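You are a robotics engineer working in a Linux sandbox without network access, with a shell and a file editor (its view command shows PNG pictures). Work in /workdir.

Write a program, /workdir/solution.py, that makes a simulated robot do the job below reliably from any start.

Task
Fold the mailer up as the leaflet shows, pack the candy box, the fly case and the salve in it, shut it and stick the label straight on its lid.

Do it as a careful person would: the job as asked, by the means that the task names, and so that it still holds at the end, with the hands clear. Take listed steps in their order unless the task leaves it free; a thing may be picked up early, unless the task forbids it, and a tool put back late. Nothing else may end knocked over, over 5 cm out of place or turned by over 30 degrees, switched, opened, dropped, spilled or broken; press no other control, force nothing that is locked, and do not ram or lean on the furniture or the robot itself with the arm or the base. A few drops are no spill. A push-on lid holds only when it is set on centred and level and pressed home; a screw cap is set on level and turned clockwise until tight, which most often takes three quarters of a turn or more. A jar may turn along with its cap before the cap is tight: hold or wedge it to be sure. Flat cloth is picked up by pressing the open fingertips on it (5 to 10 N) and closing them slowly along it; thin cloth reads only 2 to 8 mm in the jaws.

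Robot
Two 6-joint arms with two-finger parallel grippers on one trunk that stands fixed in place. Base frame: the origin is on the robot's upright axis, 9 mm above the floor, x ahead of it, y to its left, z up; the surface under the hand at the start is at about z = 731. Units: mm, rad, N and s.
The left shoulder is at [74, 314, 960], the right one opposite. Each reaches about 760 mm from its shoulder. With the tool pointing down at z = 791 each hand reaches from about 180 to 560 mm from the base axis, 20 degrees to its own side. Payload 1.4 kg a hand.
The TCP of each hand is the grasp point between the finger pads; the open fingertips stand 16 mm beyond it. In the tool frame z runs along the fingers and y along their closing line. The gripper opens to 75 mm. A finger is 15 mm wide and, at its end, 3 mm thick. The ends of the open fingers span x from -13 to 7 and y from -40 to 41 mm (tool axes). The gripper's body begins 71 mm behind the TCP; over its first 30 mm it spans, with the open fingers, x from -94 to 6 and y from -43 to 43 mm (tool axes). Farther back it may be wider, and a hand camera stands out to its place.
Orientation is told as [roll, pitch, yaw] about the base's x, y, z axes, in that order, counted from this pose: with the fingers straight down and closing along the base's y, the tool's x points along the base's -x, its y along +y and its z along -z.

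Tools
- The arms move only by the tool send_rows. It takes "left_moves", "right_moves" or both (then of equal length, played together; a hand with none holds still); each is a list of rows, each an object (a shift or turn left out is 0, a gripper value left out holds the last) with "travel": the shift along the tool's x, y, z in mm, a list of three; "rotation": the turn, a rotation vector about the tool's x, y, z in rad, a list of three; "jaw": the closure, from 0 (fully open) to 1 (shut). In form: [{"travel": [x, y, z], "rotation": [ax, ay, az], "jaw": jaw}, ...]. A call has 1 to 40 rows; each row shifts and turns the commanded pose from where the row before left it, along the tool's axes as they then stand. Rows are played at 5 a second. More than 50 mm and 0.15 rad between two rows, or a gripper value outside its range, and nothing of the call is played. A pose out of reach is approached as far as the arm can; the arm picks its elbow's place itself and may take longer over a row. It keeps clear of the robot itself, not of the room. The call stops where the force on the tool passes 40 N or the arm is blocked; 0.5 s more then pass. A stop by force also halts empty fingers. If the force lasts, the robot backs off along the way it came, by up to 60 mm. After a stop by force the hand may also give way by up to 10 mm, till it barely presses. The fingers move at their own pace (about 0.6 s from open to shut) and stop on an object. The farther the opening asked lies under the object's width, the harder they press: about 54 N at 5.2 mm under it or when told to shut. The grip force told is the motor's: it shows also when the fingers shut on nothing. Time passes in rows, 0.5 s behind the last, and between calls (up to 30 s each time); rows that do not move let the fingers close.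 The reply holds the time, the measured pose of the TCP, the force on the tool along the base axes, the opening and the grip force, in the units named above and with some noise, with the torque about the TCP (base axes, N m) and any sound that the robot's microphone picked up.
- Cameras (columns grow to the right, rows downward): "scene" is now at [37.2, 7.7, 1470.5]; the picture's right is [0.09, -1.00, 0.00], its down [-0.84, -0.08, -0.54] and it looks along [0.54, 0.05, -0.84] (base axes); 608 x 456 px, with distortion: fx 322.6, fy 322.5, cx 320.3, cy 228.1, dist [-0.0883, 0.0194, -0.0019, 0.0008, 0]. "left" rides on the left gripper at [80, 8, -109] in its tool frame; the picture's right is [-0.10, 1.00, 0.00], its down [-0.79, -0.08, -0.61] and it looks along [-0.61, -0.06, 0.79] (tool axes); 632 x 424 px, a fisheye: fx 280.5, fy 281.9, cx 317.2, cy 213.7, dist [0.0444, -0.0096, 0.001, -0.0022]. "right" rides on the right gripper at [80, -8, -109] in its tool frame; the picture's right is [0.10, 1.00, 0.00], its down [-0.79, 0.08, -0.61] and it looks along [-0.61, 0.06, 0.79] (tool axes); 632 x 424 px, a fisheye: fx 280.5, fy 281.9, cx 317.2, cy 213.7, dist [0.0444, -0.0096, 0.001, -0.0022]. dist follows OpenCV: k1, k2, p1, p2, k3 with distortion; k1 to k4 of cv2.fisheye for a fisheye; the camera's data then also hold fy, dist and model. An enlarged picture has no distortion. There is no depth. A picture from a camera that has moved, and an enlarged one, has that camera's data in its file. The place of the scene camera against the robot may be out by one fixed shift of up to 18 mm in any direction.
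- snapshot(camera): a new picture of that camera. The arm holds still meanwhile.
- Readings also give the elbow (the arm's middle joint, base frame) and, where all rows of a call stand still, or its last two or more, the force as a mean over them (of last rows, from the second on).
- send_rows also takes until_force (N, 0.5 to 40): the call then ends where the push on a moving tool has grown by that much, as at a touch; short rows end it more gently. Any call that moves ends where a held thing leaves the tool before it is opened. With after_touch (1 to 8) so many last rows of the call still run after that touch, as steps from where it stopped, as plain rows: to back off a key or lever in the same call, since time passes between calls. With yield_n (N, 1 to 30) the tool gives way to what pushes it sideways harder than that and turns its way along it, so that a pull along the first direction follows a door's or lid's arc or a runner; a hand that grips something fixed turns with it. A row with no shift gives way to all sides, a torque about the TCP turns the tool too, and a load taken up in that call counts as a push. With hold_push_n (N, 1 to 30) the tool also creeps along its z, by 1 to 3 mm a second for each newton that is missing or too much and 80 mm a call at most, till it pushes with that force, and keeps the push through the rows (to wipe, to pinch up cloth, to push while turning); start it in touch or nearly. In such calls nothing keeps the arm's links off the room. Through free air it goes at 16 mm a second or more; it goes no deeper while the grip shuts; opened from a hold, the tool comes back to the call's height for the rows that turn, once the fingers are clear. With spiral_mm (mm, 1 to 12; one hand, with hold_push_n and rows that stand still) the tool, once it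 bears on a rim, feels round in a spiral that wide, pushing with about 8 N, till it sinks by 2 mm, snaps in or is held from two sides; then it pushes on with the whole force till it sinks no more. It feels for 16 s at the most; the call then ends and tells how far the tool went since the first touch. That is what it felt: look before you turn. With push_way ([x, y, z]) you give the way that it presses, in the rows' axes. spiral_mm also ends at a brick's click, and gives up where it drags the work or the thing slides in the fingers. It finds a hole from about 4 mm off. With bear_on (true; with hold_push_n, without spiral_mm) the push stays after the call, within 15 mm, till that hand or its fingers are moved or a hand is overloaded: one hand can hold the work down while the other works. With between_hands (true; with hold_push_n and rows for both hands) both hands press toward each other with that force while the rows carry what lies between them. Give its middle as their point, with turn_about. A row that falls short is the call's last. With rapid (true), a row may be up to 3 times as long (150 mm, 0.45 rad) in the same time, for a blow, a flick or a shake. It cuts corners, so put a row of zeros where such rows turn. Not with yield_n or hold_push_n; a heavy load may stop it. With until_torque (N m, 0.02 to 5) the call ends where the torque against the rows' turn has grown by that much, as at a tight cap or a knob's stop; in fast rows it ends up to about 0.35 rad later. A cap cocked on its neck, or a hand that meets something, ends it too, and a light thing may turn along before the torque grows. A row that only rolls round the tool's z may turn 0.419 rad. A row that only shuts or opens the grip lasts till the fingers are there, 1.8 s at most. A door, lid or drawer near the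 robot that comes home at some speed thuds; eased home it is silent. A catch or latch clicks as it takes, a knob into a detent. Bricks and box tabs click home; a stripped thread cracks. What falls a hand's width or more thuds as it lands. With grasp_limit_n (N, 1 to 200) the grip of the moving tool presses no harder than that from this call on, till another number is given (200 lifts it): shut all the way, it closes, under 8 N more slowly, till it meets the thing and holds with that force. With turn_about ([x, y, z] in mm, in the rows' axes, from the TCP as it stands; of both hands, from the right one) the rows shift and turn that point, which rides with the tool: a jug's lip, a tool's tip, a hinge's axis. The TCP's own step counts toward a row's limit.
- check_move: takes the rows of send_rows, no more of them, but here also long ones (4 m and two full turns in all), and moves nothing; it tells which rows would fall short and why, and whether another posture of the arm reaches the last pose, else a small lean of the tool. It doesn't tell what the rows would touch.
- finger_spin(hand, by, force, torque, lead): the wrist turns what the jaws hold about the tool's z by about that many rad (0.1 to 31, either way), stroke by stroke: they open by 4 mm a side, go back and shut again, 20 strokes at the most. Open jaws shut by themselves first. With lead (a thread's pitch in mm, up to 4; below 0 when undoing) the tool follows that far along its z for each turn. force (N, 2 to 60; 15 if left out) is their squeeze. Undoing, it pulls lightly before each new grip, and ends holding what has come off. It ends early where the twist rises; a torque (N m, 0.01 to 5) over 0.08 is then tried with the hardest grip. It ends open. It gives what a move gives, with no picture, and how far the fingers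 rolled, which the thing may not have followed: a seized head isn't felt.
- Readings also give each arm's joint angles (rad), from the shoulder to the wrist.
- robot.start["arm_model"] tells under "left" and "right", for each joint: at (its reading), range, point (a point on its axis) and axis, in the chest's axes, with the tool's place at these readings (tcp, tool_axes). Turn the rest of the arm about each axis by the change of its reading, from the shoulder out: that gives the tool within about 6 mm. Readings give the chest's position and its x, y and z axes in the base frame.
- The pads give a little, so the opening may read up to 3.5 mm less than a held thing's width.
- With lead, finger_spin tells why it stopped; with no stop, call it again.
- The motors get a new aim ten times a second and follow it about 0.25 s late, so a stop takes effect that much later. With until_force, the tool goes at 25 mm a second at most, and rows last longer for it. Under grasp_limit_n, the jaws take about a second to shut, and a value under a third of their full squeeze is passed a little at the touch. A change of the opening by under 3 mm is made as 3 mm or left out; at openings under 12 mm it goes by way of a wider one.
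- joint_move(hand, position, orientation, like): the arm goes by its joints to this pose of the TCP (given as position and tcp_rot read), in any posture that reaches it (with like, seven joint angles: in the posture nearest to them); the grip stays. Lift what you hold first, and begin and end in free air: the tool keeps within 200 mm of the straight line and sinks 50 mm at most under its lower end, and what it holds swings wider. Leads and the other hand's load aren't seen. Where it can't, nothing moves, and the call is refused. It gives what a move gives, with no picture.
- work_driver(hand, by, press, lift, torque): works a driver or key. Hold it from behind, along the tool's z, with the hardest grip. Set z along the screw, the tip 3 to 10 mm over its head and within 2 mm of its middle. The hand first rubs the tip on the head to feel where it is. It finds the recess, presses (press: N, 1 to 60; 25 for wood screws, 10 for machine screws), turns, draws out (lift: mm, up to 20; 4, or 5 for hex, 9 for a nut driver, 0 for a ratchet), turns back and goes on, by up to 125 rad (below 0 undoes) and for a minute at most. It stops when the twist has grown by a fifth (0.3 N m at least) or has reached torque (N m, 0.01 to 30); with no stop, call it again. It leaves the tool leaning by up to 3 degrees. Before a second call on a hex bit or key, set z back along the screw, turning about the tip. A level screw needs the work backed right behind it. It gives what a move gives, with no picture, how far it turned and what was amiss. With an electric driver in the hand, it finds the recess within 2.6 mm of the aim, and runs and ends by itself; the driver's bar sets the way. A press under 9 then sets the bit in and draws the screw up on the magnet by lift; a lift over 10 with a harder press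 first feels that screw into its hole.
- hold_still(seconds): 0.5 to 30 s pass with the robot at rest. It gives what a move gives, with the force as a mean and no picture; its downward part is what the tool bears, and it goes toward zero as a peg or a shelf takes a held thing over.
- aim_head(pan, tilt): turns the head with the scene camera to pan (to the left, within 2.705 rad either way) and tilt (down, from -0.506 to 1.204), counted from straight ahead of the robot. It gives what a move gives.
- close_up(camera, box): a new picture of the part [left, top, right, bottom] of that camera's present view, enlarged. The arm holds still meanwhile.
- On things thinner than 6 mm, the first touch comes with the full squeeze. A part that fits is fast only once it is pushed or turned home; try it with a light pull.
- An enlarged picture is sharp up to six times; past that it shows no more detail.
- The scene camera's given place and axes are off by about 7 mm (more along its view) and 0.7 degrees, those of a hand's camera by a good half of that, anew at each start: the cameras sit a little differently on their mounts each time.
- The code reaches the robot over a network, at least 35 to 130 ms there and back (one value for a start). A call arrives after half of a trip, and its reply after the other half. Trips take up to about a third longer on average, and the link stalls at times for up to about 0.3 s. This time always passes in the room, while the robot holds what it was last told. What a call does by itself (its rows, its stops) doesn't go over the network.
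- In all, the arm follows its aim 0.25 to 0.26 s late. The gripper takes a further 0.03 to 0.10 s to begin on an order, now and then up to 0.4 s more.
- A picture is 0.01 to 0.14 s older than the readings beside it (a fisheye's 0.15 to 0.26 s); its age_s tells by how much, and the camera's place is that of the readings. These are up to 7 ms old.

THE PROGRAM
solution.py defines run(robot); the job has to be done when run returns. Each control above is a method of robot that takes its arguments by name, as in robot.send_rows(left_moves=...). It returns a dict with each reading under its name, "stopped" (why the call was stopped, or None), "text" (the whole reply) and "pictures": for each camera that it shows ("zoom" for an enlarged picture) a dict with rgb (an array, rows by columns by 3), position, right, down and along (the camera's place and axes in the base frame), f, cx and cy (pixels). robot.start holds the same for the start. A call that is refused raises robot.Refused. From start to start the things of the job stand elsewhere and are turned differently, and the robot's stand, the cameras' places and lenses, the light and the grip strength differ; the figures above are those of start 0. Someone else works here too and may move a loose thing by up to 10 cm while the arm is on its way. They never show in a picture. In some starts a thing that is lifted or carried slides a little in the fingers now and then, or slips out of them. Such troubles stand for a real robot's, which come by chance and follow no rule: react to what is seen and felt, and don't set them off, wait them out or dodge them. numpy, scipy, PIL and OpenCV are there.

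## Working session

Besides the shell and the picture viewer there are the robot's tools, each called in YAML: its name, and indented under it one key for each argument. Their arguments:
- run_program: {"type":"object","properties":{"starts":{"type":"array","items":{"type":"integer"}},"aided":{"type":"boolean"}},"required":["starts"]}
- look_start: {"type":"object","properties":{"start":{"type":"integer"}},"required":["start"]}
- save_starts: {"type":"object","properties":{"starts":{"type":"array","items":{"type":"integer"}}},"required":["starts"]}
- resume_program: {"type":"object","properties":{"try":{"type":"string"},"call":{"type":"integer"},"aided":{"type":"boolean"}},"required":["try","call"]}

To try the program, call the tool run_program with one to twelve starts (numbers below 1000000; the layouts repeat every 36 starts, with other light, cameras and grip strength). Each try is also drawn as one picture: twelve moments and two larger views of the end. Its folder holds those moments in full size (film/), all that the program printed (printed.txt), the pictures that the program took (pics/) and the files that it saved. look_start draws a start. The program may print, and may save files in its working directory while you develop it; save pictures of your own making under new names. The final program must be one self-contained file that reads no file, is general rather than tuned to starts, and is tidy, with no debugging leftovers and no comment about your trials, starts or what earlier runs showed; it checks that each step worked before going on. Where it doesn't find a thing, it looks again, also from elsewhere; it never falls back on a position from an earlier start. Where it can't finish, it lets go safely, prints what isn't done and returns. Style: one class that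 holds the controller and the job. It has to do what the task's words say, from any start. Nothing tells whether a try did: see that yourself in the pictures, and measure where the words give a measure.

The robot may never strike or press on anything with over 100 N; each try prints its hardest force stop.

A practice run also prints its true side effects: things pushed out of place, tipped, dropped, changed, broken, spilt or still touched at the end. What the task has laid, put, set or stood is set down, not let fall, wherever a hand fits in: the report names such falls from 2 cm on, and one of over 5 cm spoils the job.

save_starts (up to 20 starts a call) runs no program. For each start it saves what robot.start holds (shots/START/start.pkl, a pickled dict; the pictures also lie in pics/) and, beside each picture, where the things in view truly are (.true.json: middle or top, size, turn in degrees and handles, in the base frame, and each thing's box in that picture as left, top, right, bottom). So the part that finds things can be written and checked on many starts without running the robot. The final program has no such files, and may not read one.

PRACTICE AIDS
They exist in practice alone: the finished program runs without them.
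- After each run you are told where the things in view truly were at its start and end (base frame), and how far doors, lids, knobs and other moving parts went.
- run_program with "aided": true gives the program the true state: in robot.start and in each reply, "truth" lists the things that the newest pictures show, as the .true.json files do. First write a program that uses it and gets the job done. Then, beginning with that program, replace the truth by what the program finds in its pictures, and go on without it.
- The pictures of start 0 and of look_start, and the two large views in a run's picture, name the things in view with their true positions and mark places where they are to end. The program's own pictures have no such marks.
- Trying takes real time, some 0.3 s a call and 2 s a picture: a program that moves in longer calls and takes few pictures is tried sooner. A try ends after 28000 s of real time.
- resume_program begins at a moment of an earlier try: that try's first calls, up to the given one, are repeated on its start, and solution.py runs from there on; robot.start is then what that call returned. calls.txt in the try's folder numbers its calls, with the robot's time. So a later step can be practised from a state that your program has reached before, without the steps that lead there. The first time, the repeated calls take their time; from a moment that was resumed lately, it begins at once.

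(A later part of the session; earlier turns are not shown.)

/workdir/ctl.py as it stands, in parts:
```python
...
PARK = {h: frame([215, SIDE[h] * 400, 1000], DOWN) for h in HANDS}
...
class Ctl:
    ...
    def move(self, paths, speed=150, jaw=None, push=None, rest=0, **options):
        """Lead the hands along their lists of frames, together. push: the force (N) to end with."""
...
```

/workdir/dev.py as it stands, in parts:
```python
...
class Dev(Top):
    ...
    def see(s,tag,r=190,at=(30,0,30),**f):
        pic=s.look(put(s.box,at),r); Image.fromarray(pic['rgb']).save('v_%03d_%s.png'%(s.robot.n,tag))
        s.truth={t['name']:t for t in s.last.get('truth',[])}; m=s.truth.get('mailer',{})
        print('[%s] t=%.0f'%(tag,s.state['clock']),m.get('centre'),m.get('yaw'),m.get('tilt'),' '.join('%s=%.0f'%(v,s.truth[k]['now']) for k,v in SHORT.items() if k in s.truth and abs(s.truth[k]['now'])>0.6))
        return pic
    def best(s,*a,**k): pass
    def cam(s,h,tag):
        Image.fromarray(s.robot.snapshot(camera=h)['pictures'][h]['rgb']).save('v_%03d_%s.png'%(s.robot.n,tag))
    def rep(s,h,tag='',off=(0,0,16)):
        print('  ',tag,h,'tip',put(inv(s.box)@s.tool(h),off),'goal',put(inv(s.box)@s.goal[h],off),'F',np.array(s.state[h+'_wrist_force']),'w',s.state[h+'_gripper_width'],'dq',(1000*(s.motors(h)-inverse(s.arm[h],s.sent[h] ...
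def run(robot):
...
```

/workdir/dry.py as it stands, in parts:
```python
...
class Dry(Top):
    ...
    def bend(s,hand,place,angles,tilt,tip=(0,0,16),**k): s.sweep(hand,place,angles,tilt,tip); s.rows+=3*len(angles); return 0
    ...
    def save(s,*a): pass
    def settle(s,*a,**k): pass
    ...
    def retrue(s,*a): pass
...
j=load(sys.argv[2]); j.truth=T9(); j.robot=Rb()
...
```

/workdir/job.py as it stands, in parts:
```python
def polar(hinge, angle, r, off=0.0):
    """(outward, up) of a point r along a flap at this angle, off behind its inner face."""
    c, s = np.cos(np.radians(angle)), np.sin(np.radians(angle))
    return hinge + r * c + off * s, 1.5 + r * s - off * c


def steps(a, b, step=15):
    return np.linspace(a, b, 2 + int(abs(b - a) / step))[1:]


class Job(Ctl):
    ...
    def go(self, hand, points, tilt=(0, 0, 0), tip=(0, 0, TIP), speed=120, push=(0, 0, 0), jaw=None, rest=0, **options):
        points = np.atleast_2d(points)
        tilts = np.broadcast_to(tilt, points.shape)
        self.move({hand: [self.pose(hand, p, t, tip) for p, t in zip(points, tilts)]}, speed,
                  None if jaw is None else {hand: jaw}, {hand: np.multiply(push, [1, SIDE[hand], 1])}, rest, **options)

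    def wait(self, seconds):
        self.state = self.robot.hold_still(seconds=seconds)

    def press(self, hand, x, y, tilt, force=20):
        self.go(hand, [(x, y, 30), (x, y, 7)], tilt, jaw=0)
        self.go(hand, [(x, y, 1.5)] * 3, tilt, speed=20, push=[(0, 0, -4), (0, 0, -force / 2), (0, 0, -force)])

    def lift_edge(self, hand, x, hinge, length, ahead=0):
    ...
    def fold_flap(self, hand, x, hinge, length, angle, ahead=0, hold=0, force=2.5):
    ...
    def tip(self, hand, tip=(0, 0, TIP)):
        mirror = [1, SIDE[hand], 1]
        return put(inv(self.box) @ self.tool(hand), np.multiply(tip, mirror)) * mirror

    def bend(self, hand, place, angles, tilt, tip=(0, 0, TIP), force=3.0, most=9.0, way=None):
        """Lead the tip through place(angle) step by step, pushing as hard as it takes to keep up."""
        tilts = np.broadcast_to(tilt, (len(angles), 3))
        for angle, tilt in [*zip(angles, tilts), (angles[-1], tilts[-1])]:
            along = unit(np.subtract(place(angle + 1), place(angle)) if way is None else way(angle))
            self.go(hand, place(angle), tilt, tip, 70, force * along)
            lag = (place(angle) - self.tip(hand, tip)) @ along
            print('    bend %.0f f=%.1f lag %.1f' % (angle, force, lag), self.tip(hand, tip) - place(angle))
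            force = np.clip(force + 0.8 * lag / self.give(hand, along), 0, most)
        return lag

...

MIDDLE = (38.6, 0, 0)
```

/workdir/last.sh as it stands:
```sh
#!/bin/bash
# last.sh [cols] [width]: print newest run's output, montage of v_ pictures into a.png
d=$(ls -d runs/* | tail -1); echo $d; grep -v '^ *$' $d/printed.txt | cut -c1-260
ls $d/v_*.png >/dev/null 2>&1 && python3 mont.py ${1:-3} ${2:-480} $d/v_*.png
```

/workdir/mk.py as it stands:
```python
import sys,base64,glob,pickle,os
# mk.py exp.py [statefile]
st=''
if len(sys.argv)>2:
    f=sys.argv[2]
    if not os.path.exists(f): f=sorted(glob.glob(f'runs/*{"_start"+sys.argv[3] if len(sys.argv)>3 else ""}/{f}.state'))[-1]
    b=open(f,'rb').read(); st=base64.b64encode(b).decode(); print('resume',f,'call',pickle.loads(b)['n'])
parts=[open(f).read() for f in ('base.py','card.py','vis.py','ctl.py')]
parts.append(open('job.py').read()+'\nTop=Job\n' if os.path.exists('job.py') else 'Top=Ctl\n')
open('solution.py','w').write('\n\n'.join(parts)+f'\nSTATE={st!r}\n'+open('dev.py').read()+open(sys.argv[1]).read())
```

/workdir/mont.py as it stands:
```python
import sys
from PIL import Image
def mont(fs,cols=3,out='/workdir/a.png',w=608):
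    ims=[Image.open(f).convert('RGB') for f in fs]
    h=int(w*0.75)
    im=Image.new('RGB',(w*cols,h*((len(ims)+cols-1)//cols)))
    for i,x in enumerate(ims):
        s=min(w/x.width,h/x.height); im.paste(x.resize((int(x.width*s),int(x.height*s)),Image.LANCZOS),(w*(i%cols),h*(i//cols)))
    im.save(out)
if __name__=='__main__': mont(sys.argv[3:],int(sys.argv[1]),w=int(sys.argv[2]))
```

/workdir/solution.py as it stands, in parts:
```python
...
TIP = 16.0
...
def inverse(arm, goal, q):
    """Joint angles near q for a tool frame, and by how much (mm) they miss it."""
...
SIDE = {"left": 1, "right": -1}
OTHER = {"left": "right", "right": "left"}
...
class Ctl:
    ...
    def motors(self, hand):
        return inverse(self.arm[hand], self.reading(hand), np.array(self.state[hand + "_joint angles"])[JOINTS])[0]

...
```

resume_program:
  try: "041_start29"
  call: 240
  aided: true

```text
start 29: the program ran to its end; ended at 382 s after 31 calls; force stops 0; side effects: gift mailer is still touched; picture: runs/057_start29/film.png
truly, at the start (base frame, mm): mailer middle [408.0, -18.0, 734.0], turned -73.0 degrees; candy box middle [336.0, 391.0, 741.0], turned 1.0 degrees; mailer inside top [412.0, -16.0, 735.0], turned -73.0 degrees; fly case middle [482.0, 298.0, 741.0], turned -116.0 degrees; salve middle [434.0, 437.0, 741.0], turned -89.0 degrees; label middle [574.0, -238.0, 807.0], turned -118.0 degrees; mailer left inner wall middle [354.0, 161.0, 734.0], turned to -0.0 degrees (shut 90.0, open 0.0); mailer left wall top middle [363.0, 131.0, 734.0], turned to -0.0 degrees (shut 90.0, open 0.0); mailer left outer wall middle [372.0, 100.0, 734.0], turned to -0.0 degrees (shut 90.0, open 0.0); mailer left front ear middle [300.0, 67.0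, 734.0], turned to -0.0 degrees (shut 90.0, open 0.0); mailer left back ear middle [451.0, 113.0, 734.0], turned to 0.0 degrees (shut 90.0, open 0.0); mailer left lid wing middle [531.0, 128.0, 734.0], turned to 0.0 degrees (shut 90.0, open 0.0); mailer right front ear middle [365.0, -148.0, 734.0], turned to -0.0 degrees (shut 90.0, open 0.0); mailer right inner wall middle [462.0, -196.0, 734.0], turned to -0.0 degrees (shut 90.0, open 0.0); mailer right wall top middle [453.0, -166.0, 734.0], turned to -0.0 degrees (shut 90.0, open 0.0); mailer front wall middle [331.0, -41.0, 734.0], turned to 0.0 degrees (shut 90.0, open 0.0)
truly, at the end (base frame, mm): mailer middle [423.0, 2.0, 734.0], turned -86.0 degrees; candy box middle [336.0, 391.0, 741.0], turned 1.0 degrees; mailer inside top [427.0, 2.0, 735.0], turned -86.0 degrees; fly case middle [482.0, 298.0, 741.0], turned -116.0 degrees; salve middle [434.0, 437.0, 741.0], turned -89.0 degrees; label middle [574.0, -238.0, 807.0], turned -118.0 degrees; mailer back wall middle [477.0, 5.0, 763.0], turned to 84.5 degrees (shut 90.0, open 0.0); mailer front wall middle [369.0, -1.0, 762.0], turned to 84.3 degrees (shut 90.0, open 0.0); mailer left wall top middle [415.0, 132.0, 783.0], turned to 32.7 degrees (shut 90.0, open 0.0); mailer right outer wall middle [431.0, -120.0, 734.0], turned to 0.1 degrees (shut 90.0, open 0.0); mailer left inner wall middle [417.0, 106.0, 796.0], turned to 73.8 degrees (shut 90.0, open 0.0); mailer right back ear middle [488.0, -106.0, 761.0], turned to -9.8 degrees (shut 90.0, open 0.0); mailer left lid wing middle [478.0, 109.0, 841.0], turned to 0.1 degrees (shut 90.0, open 0.0); mailer right front ear middle [373.0, -113.0, 761.0], turned to -7.1 degrees (shut 90.0, open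 0.0); mailer lid middle [484.0, 6.0, 841.0], turned to 0.9 degrees (shut 90.0, open 0.0); mailer left outer wall middle [416.0, 113.0, 756.0], turned to 51.5 degrees (shut 90.0, open 0.0)
truly, parts that move: mailer left inner wall turns from 90 (shut) to 0 (open) degrees: -0 at the start, -2.8 to 131.2 on the way, 73.8 at the end; mailer left wall top turns from 90 (shut) to 0 (open) degrees: -0 at the start, -0 to 59 on the way, 32.7 at the end; mailer left outer wall turns from 90 (shut) to 0 (open) degrees: -0 at the start, -0.1 to 91.8 on the way, 51.5 at the end; mailer left front ear turns from 90 (shut) to 0 (open) degrees: -0 at the start, -20.5 to 153.5 on the way, 89.1 at the end; mailer left back ear turns from 90 (shut) to 0 (open) degrees: 0 at the start, -14.5 to 149.1 on the way, 89.1 at the end; mailer left lid wing turns from 90 (shut) to 0 (open) degrees: 0 at the start, 0 to 0.1 on the way, 0.1 at the end; mailer right front ear turns from 90 (shut) to 0 (open) degrees: -0 at the start, -20.5 to 0.9 on the way, -7.1 at the end; mailer right inner wall turns from 90 (shut) to 0 (open) degrees: -0 at the start, -0 to -0 on the way, 0 at the end
```

```bash
cd /workdir && ./last.sh 5 320
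```

```text
runs/057_start29
    left tip [40.3 78.8 35. ] goal [34.1 81.8 26.3] F [-1.7  1.5  2.4] w 30.2 dq [ -6. -27.   6. -24.  -2.   7.]
[rolled] t=358 [423.0, 2.0, 734.0] -87.0 0 F=84 B=84 Lfe=89 Lbe=89 Lo=89 Lt=14 Li=131 Rbe=-10
  ! stopped in row 4 (left hand): the held thing left the tool; the commanded pose is now the measured one
  forces [[-1.2, -0.2, 0.1], [0.9, -0.5, -1.2]]
    left tip [42.3 84.9 28.5] goal [32. 88. 16.] F [-0.4 -0.2  3.3] w 19.8 dq [  0. -30.  -6. -31.   8.  -3.]
[loose] t=362 [424.0, 2.0, 734.0] -87.0 0 F=84 B=84 Lfe=90 Lbe=90 Lo=90 Lt=32 Li=130 Rbe=-10
SAVED a call 254
    left tip [43.7 85.7 19.6] goal [32. 88.  9.] F [0.5 0.3 7.1] w 20.2 dq [  0. -43. -23. -71.  20.   3.]
[touch] t=364 [424.0, 2.0, 734.0] -87.0 0 F=84 B=84 Lfe=90 Lbe=90 Lo=90 Lt=38 Li=128 Rbe=-10
    left tip [42.7 89.9 17.7] goal [32. 89.  9.] F [0.4 0.7 3.2] w 12.2 dq [  1. -27. -17. -50.  22.   0.]
[sq] t=367 [423.0, 2.0, 734.0] -87.0 0 F=84 B=84 Lfe=90 Lbe=90 Lo=90 Lt=51 Li=123 Rbe=-10
    left tip [43.2 84.9 19.1] goal [32. 90.  9.] F [ 2.8 -2.7  5.7] w 8.6 dq [ -1. -41. -26. -90.  33.  -6.]
[p7] t=370 [423.0, 2.0, 734.0] -87.0 0 F=84 B=84 Lfe=90 Lbe=90 Lo=90 Lt=58 Li=122 Rbe=-10
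    left tip [42.5 86.8 18.5] goal [32. 90.  9.] F [ 0.9 -1.3  9.4] w 8.6 dq [  -1.  -65.  -37. -139.   38.   -5.]
[p11] t=372 [423.0, 2.0, 734.0] -87.0 0 F=84 B=84 Lfe=90 Lbe=90 Lo=90 Lt=58 Li=121 Rbe=-10
    left tip [45.6 85.1 20.8] goal [32. 90.  9.] F [ 1.3 -1.2 14.7] w 8.6 dq [  -1.  -85.  -49. -169.   44.   -4.]
[p15] t=374 [423.0, 2.0, 734.0] -87.0 0 F=84 B=84 Lfe=90 Lbe=90 Lo=90 Lt=59 Li=121 Rbe=-10
    left tip [44.2 85.6 19.8] goal [32. 90.  9.] F [ 0.7 -1.7 18.6] w 8.6 dq [  -1. -102.  -59. -197.   49.   -3.]
[p19] t=376 [423.0, 2.0, 734.0] -87.0 0 F=84 B=84 Lfe=90 Lbe=90 Lo=90 Lt=59 Li=120 Rbe=-10
    left tip [40.2 75.7 17.8] goal [32. 90.  9.] F [-1.3 -0.6  9.4] w 39.2 dq [   5.  -61.  -23. -119.   -2.    1.]
[open] t=378 [423.0, 2.0, 734.0] -87.0 0 F=84 B=84 Lfe=89 Lbe=89 Lo=87 Lt=58 Li=91 Rbe=-10
    left tip [ -0.1 161.  118.5] goal [ -0. 160. 120.] F [ 2.1 -1.2 -1.1] w 39.6 dq [  1.  17. -10.  -8.   5.   6.]
[away] t=382 [423.0, 2.0, 734.0] -86.0 0 F=84 B=84 lid=1 Lo=52 Lt=33 Li=74 Rfe=-7 Rbe=-10
SAVED b call 271
```

```bash
cd /workdir && python3 - <<'E'
s=open('job.py').read()
new='''
    def hold(self, hand, force=20):
        self.go(hand, (-20, 40, 110), HOLD_TILT, jaw=0, speed=180)
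        self.press(hand, 15, 33, HOLD_TILT, force)

    def let_go(self, hand):
        self.go(hand, [(15, 36, 15), (-10, 50, 100), (-40, 220, 160)], HOLD_TILT)

    def raise_inner(self, hand):
        self.go(hand, (0, 220, 120))
        self.lift_edge(hand, -25, 151.3, 62.2)
        self.fold_flap(hand, -25, 151.3, 62.2, 130, hold=3); self.S(hand, 'fold')
        self.go(hand, (-25, 190, 100)); self.S(hand, 'rel')

    def fold_ear(self, hand, end):
        """end: 1 for the back ear, -1 for the front one."""
        def arc(e):
            c, s = np.cos(np.radians(e)), np.sin(np.radians(e))
            return np.array([end * (53 - 37 * s + 5 * c), 90 + 37 * c + 10 * s, np.interp(e, [20, 70], [11, 20])])

        def way(e):
            return (arc(e + 1) - arc(e)) * (1, 1, 0)

        def tilt(e):
            if end > 0:
                return 120, np.interp(e, [0, 90], [35, 25]), np.interp(e, [0, 90], [27, 22])
            return 90, 32, np.interp(e, [50, 110], [20, 3])
        self.go(hand, [(20, 170, 100), (72, 160, 75), (82, 128, 11)] if end > 0 else [(-90, 150, 75), (-75, 128, 11)], tilt(0), jaw=0)
        for angles, force, most in (([0, 20, 40, 60], 1, 5), (steps(60, 152, 24), 1.5, 4)):
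            self.bend(hand, arc, angles, [tilt(e) for e in angles], force=force, most=most)
        self.wait(4); self.S(hand, 'ear')
        self.go(hand, [(6, 75, 24), (-2, 110, 30), (0, 125, 75)] if end > 0 else [(-6, 75, 24), (0, 75, 80), (0, 135, 95)], tilt(150))
        self.S(hand, 'rel')

    def pull_side(self, hand):
        grip = rolled(0, 75, 38)
        self.go(hand, [grip + (-20, 15, 60), grip], (0, 15, 20), jaw=50)
        self.go(hand, grip, (0, 15, 20), jaw=0, rest=3)
        angles = steps(0, 94, 20)
        self.bend(hand, lambda a: rolled(a, min(75 + a / 3, 90), 38), angles, [(0, max(15 - a / 3, 0), 22) for a in angles], force=3, most=5)
        self.wait(4); self.S(hand, 'pull')
        self.go(hand, rolled(55, 80, 38), (0, 10, 22))

    def roll_side(self, hand):
        self.go(hand, rolled(55, 80, 38), (0, 10, 22), jaw=54, rest=1)
        self.go(hand, rolled(50, 75, 40, 14), (0, 15, 28), (0, -27, TIP))
        for outer, inner, r, jaw, inward in ROLL:
            self.go(hand, rolled(outer, outer + inner, r, 4), (0, inward, 28), (0, -jaw / 2, TIP), speed=50, jaw=jaw)
        self.go(hand, (0, 89.5, 18), (0, 0, 28), speed=30, jaw=0, rest=12); self.S(hand, 'sq')
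        self.go(hand, [(0, 85, 20), (0, 80, 45), (0, 90, 80), (0, 150, 110)], (0, 5, 28), jaw=75, speed=60); self.S(hand, 'arch')

    def crease_top(self, hand):
        def apex(outer, r=63):
            return np.array([0, *polar(93.3, outer + 4, r)]) - (0, 0, 1.5)
        self.go(hand, [apex(45, 130), apex(52, 75)], (90, 35, 20), jaw=0); self.settle(hand)
        self.go(hand, apex(52), (90, 35, 20), speed=30, push=(0, -1, -1.5))
        self.go(hand, [apex(a) for a in (65, 78, 90)], [(90, i, 20) for i in (32, 26, 20)], speed=30,
                push=[(0, -2.5, -2), (0, -2.5, -3), (0, -3, -4)]); self.S(hand, 'up')
        self.go(hand, (0, 89, 60), (90, 15, 20), speed=30, push=(0, -2, -10))
        self.let_go(OTHER[hand])
        self.go(hand, (0, 89, 60), (90, -5, 20), speed=30, push=(0, -2, -13), rest=35); self.S(hand, 'top')
        self.go(hand, [(0, 89, 61), (0, 105, 75), (0, 150, 110)], (90, 5, 20), speed=50); self.S(hand, 'rel')

    def seat_tab(self, hand):
        self.go(hand, [(0, 105, 100), (0, 100, 44)], (0, 5, 28), jaw=75); self.S(hand, 'by')
        self.go(hand, [(0, 85, 47), (0, 70, 52), (0, 56, 53)], (0, 10, 28), speed=50, push=(0, -2, 0)); self.S(hand, 'up')
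        for z, jaw, inward in ((50, 60, 10), (49, 46, 10), (35, 46, 5), (25, 36, 0), (18, 24, 0)):
            self.go(hand, (0, 94, z), (0, inward, 28), (0, jaw / 2, TIP), speed=40, jaw=jaw); self.S(hand, 'z%d' % z)
        self.go(hand, (0, 90, 22), (0, 0, 28), speed=30, jaw=0, rest=10, grasp_limit_n=6); self.S(hand, 'sq')
        for force in (5, 9, 13):
            self.go(hand, (0, 90, 12), (0, 0, 28), speed=30, push=(0, 0, -force), rest=3); self.S(hand, 'dn')
        self.go(hand, (0, 90, 12), (0, 0, 28), speed=30, push=(0, 0, -3))
        self.go(hand, (0, 88, 14), (0, 0, 28), jaw=50, rest=3, grasp_limit_n=200)
        self.go(hand, [(0, 88, 80), (0, 120, 110)], (0, 0, 28)); self.S(hand, 'away')

    def press_top(self, hand):
        self.go(hand, [(0, 120, 110), (0, 89, 72)], (90, 0, 20), jaw=0); self.settle(hand)
        for force in (2, 6, 12):
            self.go(hand, (0, 89, 60), (90, 0, 20), speed=30, push=(0, 0, -force), rest=2)
        self.go(hand, [(0, 89, 65), (0, 89, 90), (0, 190, 130)], (90, 0, 20)); self.S(hand, 'rel')


def rolled(outer, angle, r, off=0.0):
    """A point r along a side's inner wall that stands at this angle on the raised outer wall, off behind it."""
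    return np.array([0, *np.add(polar(93.3, outer, 62), polar(0, angle, r, off))]) - (0, 0, 3)


HOLD_TILT = (0, 17, 33)
ROLL = [(60, 35, 38, 54, 15), (80, 45, 38, 54, 15), (92, 55, 40, 54, 15), (92, 80, 43, 54, 15), (92, 100, 45, 54, 15),
        (92, 120, 46, 48, 10), (91, 135, 46, 40, 5), (90, 150, 46, 30, 0)]
MIDDLE = (38.6, 0, 0)
'''
s=s.replace("\n\nMIDDLE = (38.6, 0, 0)\n",new)
open('job.py','w').write(s)
s=open('dev.py').read()
s=s.replace("    def best(","    def S(s,h,t,**f): s.rep(h); s.see(t,100,(0,80*SIDE[h],40),**f)\n    def best(")
s=s.replace(",'dq',(1000*(s.motors(h)-inverse(s.arm[h],s.sent[h],s.q[h])[0])).round())",")")
open('dev.py','w').write(s)
s=open('dry.py').read()
s=s.replace("    def cam(","    def S(s,h,t,**f): s.see(t,**f)\n    def cam(")
open('dry.py','w').write(s)
E
sed -n 1,12p runs/041_start29/solution.py >/dev/null; python3 mont.py 4 400 runs/034_start29/v_*.png
```

```text
(no output)
```

View /workdir/a.png

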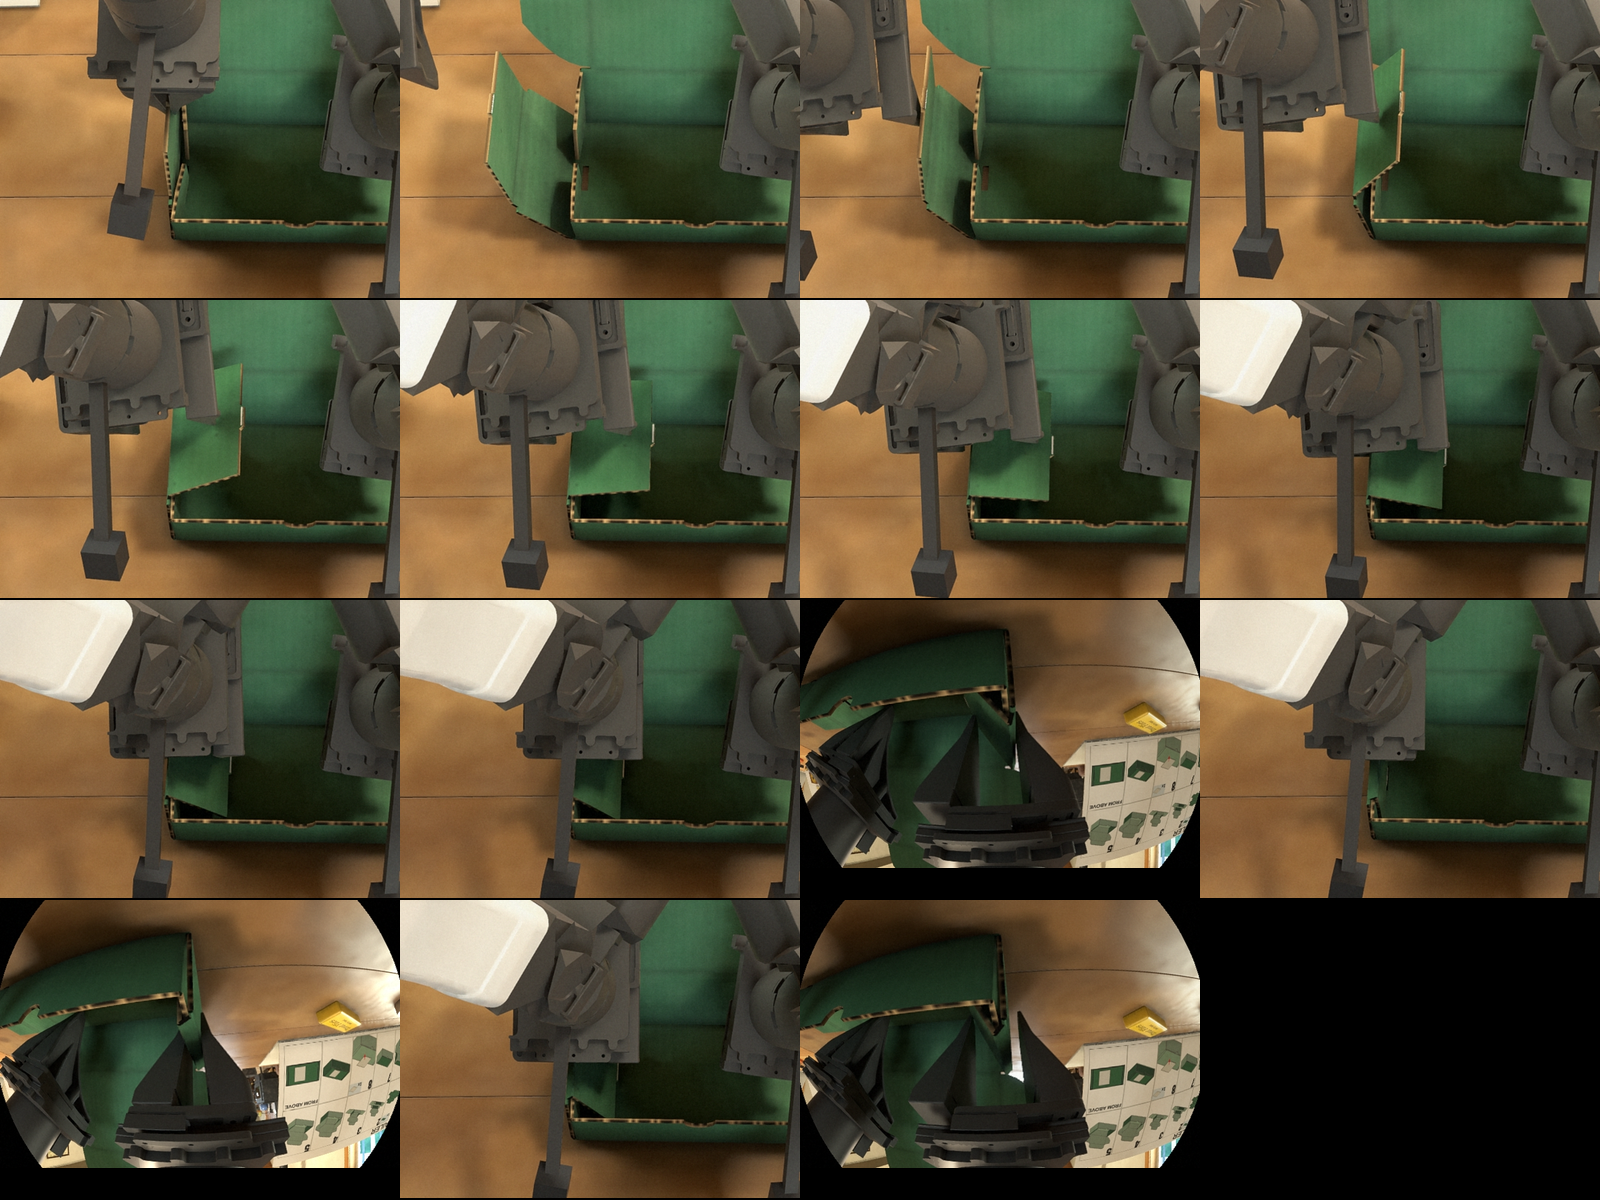

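```bash
cd /workdir && python3 - <<'E'
s=open('job.py').read()
s=s.replace("""        self.go(hand, rolled(55, 80, 38), (0, 10, 22))

    def roll_side(self, hand):
        self.go(hand, rolled(55, 80, 38), (0, 10, 22), jaw=54, rest=1)
        self.go(hand, rolled(50, 75, 40, 14), (0, 15, 28), (0, -27, TIP))
""","""        self.go(hand, rolled(55, 80, 38), (0, 10, 22))
        self.go(hand, rolled(55, 80, 38), (0, 10, 22), jaw=30)
        self.go(hand, [rolled(55, 80, 80), (0, 190, 130)], (0, 15, 25))

    def roll_side(self, hand):
        self.go(hand, (0, 190, 130), (0, 15, 28), jaw=54)
        self.go(hand, rolled(50, 75, 40, 14), (0, 15, 28), (0, -27, TIP))
""")
s=s.replace("""            print('    bend %.0f f=%.1f lag %.1f' % (angle, force, lag), self.tip(hand, tip) - place(angle))
""","""            print('%.0f:%.1fN:%.0f' % (angle, force, lag), end=' ')
""")
open('job.py','w').write(s)
E
cat > e.py <<'E'
def exp(j):
    L,R='left','right'
    j.retrue()
    j.hold(L)
    j.raise_inner(R)
    j.save('a')
    j.retrue()
    j.fold_ear(R,1); j.fold_ear(R,-1)
    j.go(L,(15,33,1.5),HOLD_TILT,push=(0,0,-12))
    j.pull_side(R)
    j.save('b')
    j.retrue()
    j.roll_side(R)
    j.save('c')
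    j.retrue()
    j.crease_top(R)
    j.save('d')
    j.retrue()
    j.hold(L,8)
    j.seat_tab(R)
    j.let_go(L)
    j.retrue()
    j.press_top(R)
    j.move(PARK,220); j.see('done')
    j.save('e')
E
python3 dry.py e.py runs/054_start29/b.state | grep -v '^\['; python3 mk.py e.py runs/054_start29/b.state
```

```text
time 153.4
resume runs/054_start29/b.state call 372
```

resume_program:
  try: "054_start29"
  call: 372
  aided: true

```text
start 29: the program ran to its end; ended at 697 s after 134 calls; force stops 0; side effects: none; picture: runs/058_start29/film.png
truly, at the start (base frame, mm): mailer middle [408.0, -18.0, 734.0], turned -73.0 degrees; candy box middle [336.0, 391.0, 741.0], turned 1.0 degrees; mailer inside top [412.0, -16.0, 735.0], turned -73.0 degrees; fly case middle [482.0, 298.0, 741.0], turned -116.0 degrees; salve middle [434.0, 437.0, 741.0], turned -89.0 degrees; label middle [574.0, -238.0, 807.0], turned -118.0 degrees; mailer left inner wall middle [354.0, 161.0, 734.0], turned to -0.0 degrees (shut 90.0, open 0.0); mailer left wall top middle [363.0, 131.0, 734.0], turned to -0.0 degrees (shut 90.0, open 0.0); mailer left outer wall middle [372.0, 100.0, 734.0], turned to -0.0 degrees (shut 90.0, open 0.0); mailer left front ear middle [300.0, 67.0, 734.0], turned to -0.0 degrees (shut 90.0, open 0.0); mailer left back ear middle [451.0, 113.0, 734.0], turned to 0.0 degrees (shut 90.0, open 0.0); mailer left lid wing middle [531.0, 128.0, 734.0], turned to 0.0 degrees (shut 90.0, open 0.0); mailer right front ear middle [365.0, -148.0, 734.0], turned to -0.0 degrees (shut 90.0, open 0.0); mailer right inner wall middle [462.0, -196.0, 734.0], turned to -0.0 degrees (shut 90.0, open 0.0); mailer right wall top middle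 [453.0, -166.0, 734.0], turned to -0.0 degrees (shut 90.0, open 0.0); mailer front wall middle [331.0, -41.0, 734.0], turned to 0.0 degrees (shut 90.0, open 0.0)
truly, at the end (base frame, mm): mailer middle [408.0, -8.0, 734.0], turned -98.0 degrees; candy box middle [336.0, 391.0, 741.0], turned 1.0 degrees; mailer inside top [412.0, -9.0, 735.0], turned -98.0 degrees; fly case middle [482.0, 298.0, 741.0], turned -116.0 degrees; salve middle [434.0, 437.0, 741.0], turned -89.0 degrees; label middle [574.0, -238.0, 807.0], turned -118.0 degrees; mailer right inner wall middle [382.0, -188.0, 749.0], turned to 26.9 degrees (shut 90.0, open 0.0); mailer right wall top middle [386.0, -161.0, 734.0], turned to 5.1 degrees (shut 90.0, open 0.0); mailer right lid wing middle [449.0, -118.0, 842.0], turned to -1.5 degrees (shut 90.0, open 0.0); mailer right front ear middle [367.0, -94.0, 761.0], turned to 87.2 degrees (shut 90.0, open 0.0); mailer right outer wall middle [391.0, -129.0, 734.0], turned to 0.0 degrees (shut 90.0, open 0.0); mailer right back ear middle [432.0, -121.0, 761.0], turned to 33.9 degrees (shut 90.0, open 0.0); mailer left front ear middle [392.0, 85.0, 761.0], turned to 89.5 degrees (shut 90.0, open 0.0); mailer left wall top middle [420.0, 81.0, 792.0], turned to 87.0 degrees (shut 90.0, open 0.0); mailer left lid wing middle [477.0, 86.0, 842.0], turned to 0.1 degrees (shut 90.0, open 0.0)
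truly, parts that move: mailer left inner wall turns from 90 (shut) to 0 (open) degrees: -0 at the start, -0 to 111.4 on the way, 92.2 at the end; mailer left wall top turns from 90 (shut) to 0 (open) degrees: -0 at the start, -0 to 88.3 on the way, 87 at the end; mailer left outer wall turns from 90 (shut) to 0 (open) degrees: -0 at the start, -0 to 90 on the way, 89.5 at the end; mailer left front ear turns from 90 (shut) to 0 (open) degrees: -0 at the start, -0 to 89.5 on the way, 89.5 at the end; mailer left back ear turns from 90 (shut) to 0 (open) degrees: 0 at the start, 0 to 0 on the way, 0 at the end; mailer left lid wing turns from 90 (shut) to 0 (open) degrees: 0 at the start, 0 to 0.1 on the way, 0.1 at the end; mailer right front ear turns from 90 (shut) to 0 (open) degrees: -0 at the start, -7.6 to 165.8 on the way, 87.2 at the end; mailer right inner wall turns from 90 (shut) to 0 (open) degrees: -0 at the start, -0 to 65.6 on the way, 26.9 at the end
```

```bash
cd /workdir; ./last.sh 6 270
```

```text
runs/058_start29
[true] t=512 [429.0, -1.0, 734.0] -89.0 0 Lfe=89 Lo=90 Lt=87 Li=92 Rfe=-7
   down right tip [ -32.4 -227.6    0.2] goal [ -25.  -220.    -0.5] F [ 0.6 -1.5  6.1] w 0.0
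   edge right tip [ -35.7 -215.7   -0.4] goal [ -25.  -216.5   -0.5] F [-4.  -7.7  2.7] w 0.0
   up right tip [ -32.8 -199.1   42.5] goal [ -25.  -195.8   47.9] F [ 0.5 -5.9  1.6] w 0.0
[up] t=529 [431.0, 0.0, 734.0] -90.0 0 F=88 B=88 Lfe=89 Lo=90 Lt=87 Li=92 Rfe=-7 Rt=20 Ri=24
    right tip [ -23.9 -167.1   48.6] goal [ -25.  -125.    41.1] F [ -1.3 -13.3   4.9] w 0.0
[fold] t=538 [435.0, 3.0, 734.0] -87.0 0 F=88 B=88 Lfe=89 Lo=90 Lt=87 Li=92 Rfe=-7 Rt=20 Ri=66
    right tip [ -34.6 -199.    94.5] goal [ -25. -190.  100.] F [ 1.7  1.1 -2.1] w 0.0
[rel] t=539 [435.0, 3.0, 734.0] -87.0 0 F=88 B=88 lid=-1 Lfe=89 Lo=90 Lt=87 Li=92 Rfe=-8 Ri=34
SAVED a call 387
[true] t=539 [435.0, 3.0, 734.0] -87.0 0 F=88 B=88 lid=-1 Lfe=89 Lo=90 Lt=87 Li=92 Rfe=-8 Ri=34
0:1.0N:11 20:2.4N:12 40:5.0N:-9 60:2.8N:-14 60:0.0N:-1 83:1.5N:-11 106:0.1N:7 129:1.1N:1 152:1.2N:2 152:1.5N:1     right tip [ 28.9 -57.2  19.3] goal [ 31.2 -62.   20. ] F [-1.9 -1.   1.3] w 0.0
[ear] t=559 [435.0, 3.0, 734.0] -87.0 0 F=88 B=89 Lfe=89 Lo=90 Lt=87 Li=92 Rfe=-8 Rbe=34 Rw=-1
    right tip [  -7.7 -129.2   66.9] goal [  -0. -125.   75.] F [ 2.2  1.4 -3.1] w 0.0
[rel] t=561 [435.0, 3.0, 734.0] -87.0 0 F=88 B=89 Lfe=89 Lo=90 Lt=87 Li=92 Rfe=-8 Rbe=34 Ri=34
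0:1.0N:3 20:1.3N:5 40:1.8N:12 60:3.0N:1 60:3.1N:-3 83:1.5N:3 106:1.9N:0 129:1.9N:-4 152:1.4N:2 152:1.6N:2     right tip [-34.  -67.   15.9] goal [-31.2 -62.   20. ] F [ 3.8 -0.9 -1. ] w 0.0
[ear] t=577 [435.0, 3.0, 734.0] -87.0 0 F=88 B=89 Lfe=89 Lo=90 Lt=87 Li=92 Rfe=166 Rbe=34 Rt=7
    right tip [  -5.9 -138.4   89.5] goal [  -0. -135.   95.] F [ 5.2  1.5 -0.1] w 0.0
[rel] t=580 [435.0, 3.0, 734.0] -87.0 0 F=88 B=89 Lfe=89 Lo=90 Lt=87 Li=92 Rfe=98 Rbe=34 Ri=34 Rw=-1
19:3.0N:-11 38:0.0N:3 56:0.9N:1 75:1.0N:-2 94:0.6N:-1 94:0.6N:-3     right tip [ -7.2 -87.9  94.2] goal [  0.  -89.   99.8] F [-1.3 -1.8  0.9] w 0.0
[pull] t=596 [435.0, 3.0, 734.0] -87.0 0 F=88 B=88 lid=-2 Lfe=89 Lo=90 Lt=87 Li=92 Rfe=98 Rbe=34 Rw=-1
SAVED b call 432
[true] t=601 [435.0, 3.0, 734.0] -87.0 0 F=88 B=88 lid=-2 Lfe=89 Lo=90 Lt=87 Li=92 Ri=27 Rw=-1
    right tip [ -9.2 -90.3  16.3] goal [  0.  -89.5  18. ] F [1.5 1.1 5.6] w 2.2
[sq] t=615 [435.0, 3.0, 734.0] -87.0 0 F=89 B=88 Lfe=89 Lo=90 Lt=87 Li=92 Rfe=92 Rbe=34 Rt=5
    right tip [  -5.3 -151.1  105.2] goal [   0. -150.  110.] F [ 3.6  2.8 -0.3] w 74.9
[arch] t=619 [435.0, 3.0, 734.0] -87.0 0 F=89 B=88 lid=-2 Lfe=89 Lo=90 Lt=87 Li=92 Rfe=92 Ri=27 Rw=-1
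SAVED c call 447
[true] t=619 [435.0, 3.0, 734.0] -87.0 0 F=89 B=88 lid=-2 Lfe=89 Lo=90 Lt=87 Li=92 Rfe=92 Ri=27 Rw=-1
    right tip [-24.6 -84.8  45.1] goal [  0.  -88.9  62.8] F [-3.3 -2.2  0.8] w 0.0
[up] t=629 [435.0, 3.0, 734.0] -87.0 0 F=89 B=88 Lfe=89 Lo=90 Lt=87 Li=92 Rfe=118 Rbe=34 Rt=5
    right tip [-52.6 -94.6   9.8] goal [ -0. -89.  60.] F [-1.  -2.4  0.1] w 0.0
[top] t=643 [396.0, 2.0, 734.0] -107.0 0 F=89 B=89 lid=-1 Li=92 Rfe=98 Rbe=34 Rt=5 Ri=27 Rw=-1
    right tip [  -7.  -152.7  104.3] goal [   0. -150.  110.] F [ 2.8  2.8 -1.2] w 0.0
[rel] t=646 [406.0, -7.0, 734.0] -99.0 0 B=89 lid=-1 tuck=1 Rfe=98 Rbe=34 Rt=5 Ri=27 Rw=-1
SAVED d call 462
[true] t=646 [406.0, -7.0, 734.0] -99.0 0 B=89 lid=-1 tuck=1 Rfe=98 Rbe=34 Rt=5 Ri=27 Rw=-1
    right tip [  -7.4 -104.6   38.8] goal [   0. -100.   44.] F [-1.6 -1.4  2.7] w 74.9
[by] t=655 [408.0, -8.0, 734.0] -97.0 0 F=89 B=88 Lfe=89 Lo=90 Lt=87 Li=92 Rfe=97 Rbe=34 Rt=5
    right tip [ -8.6 -49.9  50.5] goal [ -0. -56.  53.] F [-4.2 -3.5  0.4] w 74.9
[up] t=657 [408.0, -8.0, 734.0] -97.0 0 F=89 B=88 lid=-2 Lfe=89 Lo=90 Lt=87 Li=92 Rfe=105 Rbe=34
    right tip [ -6.3 -67.5  49.7] goal [ -0.  -64.5  55.2] F [ 1.2  0.6 -1. ] w 60.1
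[z50] t=659 [408.0, -8.0, 734.0] -97.0 0 F=89 B=88 Lfe=89 Lo=90 Lt=87 Li=92 Rfe=98 Rbe=34 Rw=-2
    right tip [ -7.2 -75.5  47.2] goal [ -0.  -71.3  53. ] F [ 1.9  2.4 -1.4] w 46.1
[z49] t=660 [408.0, -8.0, 734.0] -97.0 0 F=89 B=88 Lfe=89 Lo=90 Lt=87 Li=92 Rfe=98 Rbe=34 Rw=-2
    right tip [ -8.2 -76.   31.7] goal [ -0.  -71.1  37. ] F [-1.9 -2.1  0.7] w 46.1
[z35] t=661 [409.0, -8.0, 734.0] -97.0 0 F=89 B=88 Lfe=89 Lo=90 Lt=87 Li=92 Rfe=98 Rbe=34 Rt=5
    right tip [ -8.9 -82.   19.2] goal [ -0. -76.  25.] F [-0.9 -2.5  0.6] w 36.0
[z25] t=662 [409.0, -8.0, 734.0] -97.0 0 F=89 B=88 Lfe=89 Lo=90 Lt=87 Li=92 Rfe=98 Rbe=34 Rt=5
    right tip [ -8.7 -86.8  13.2] goal [ -0. -82.  18.] F [-0.4  0.1  1.2] w 24.1
[z18] t=663 [409.0, -8.0, 734.0] -97.0 0 F=89 B=88 Lfe=89 Lo=90 Lt=87 Li=92 Rfe=98 Rbe=34 Rt=5
    right tip [ -6.9 -93.   16.7] goal [  0. -90.  22.] F [ 3.1  1.3 -0.9] w 2.9
[sq] t=667 [409.0, -8.0, 734.0] -97.0 0 F=89 B=88 Lfe=89 Lo=90 Lt=87 Li=92 Rfe=89 Rbe=34 Rt=5
    right tip [ -5.7 -91.   14.4] goal [  0. -90.  12.] F [-1.3 -0.4 10.6] w 2.9
[dn] t=668 [409.0, -8.0, 734.0] -97.0 0 F=91 B=88 Lfe=90 Lo=90 Lt=87 Li=92 Rfe=89 Rbe=34 Rt=5
    right tip [ -4.9 -91.7  13.7] goal [  0. -90.  12.] F [-0.5 -0.4 12.5] w 2.9
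[dn] t=670 [409.0, -8.0, 734.0] -97.0 0 F=91 B=88 Lfe=90 Lo=90 Lt=87 Li=92 Rfe=89 Rbe=34 Rt=5
    right tip [ -3.9 -90.8  12.7] goal [  0. -90.  12.] F [ 1.6  0.3 14. ] w 2.9
[dn] t=672 [409.0, -8.0, 734.0] -97.0 0 F=91 B=88 Lfe=90 Lo=90 Lt=87 Li=92 Rfe=89 Rbe=34 Rt=5
    right tip [  -5.5 -123.4  104.9] goal [   0. -120.  110.] F [ 2.4  3.4 -1.5] w 49.3
[away] t=676 [409.0, -8.0, 734.0] -97.0 0 F=91 B=88 lid=-2 Lfe=90 Lo=90 Lt=87 Li=92 Rfe=89 Rbe=34 Rw=-2
[true] t=680 [409.0, -8.0, 734.0] -98.0 0 F=91 B=88 lid=-2 tuck=-1 Rfe=89 Rbe=34 Rt=5 Ri=27 Rw=-2
    right tip [  -3.3 -192.8  127.9] goal [  -0. -190.  130.] F [ 3.3  3.4 -0.2] w 0.0
[rel] t=693 [408.0, -8.0, 734.0] -98.0 0 Lfe=90 Lo=90 Lt=87 Rfe=87 Rbe=34 Rt=5 Ri=27 Rw=-2
[done] t=697 [408.0, -8.0, 734.0] -98.0 0 Lfe=90 Lt=87 Rfe=87 Rbe=34 Rt=5 Ri=27 Rw=-2
SAVED e call 506
```

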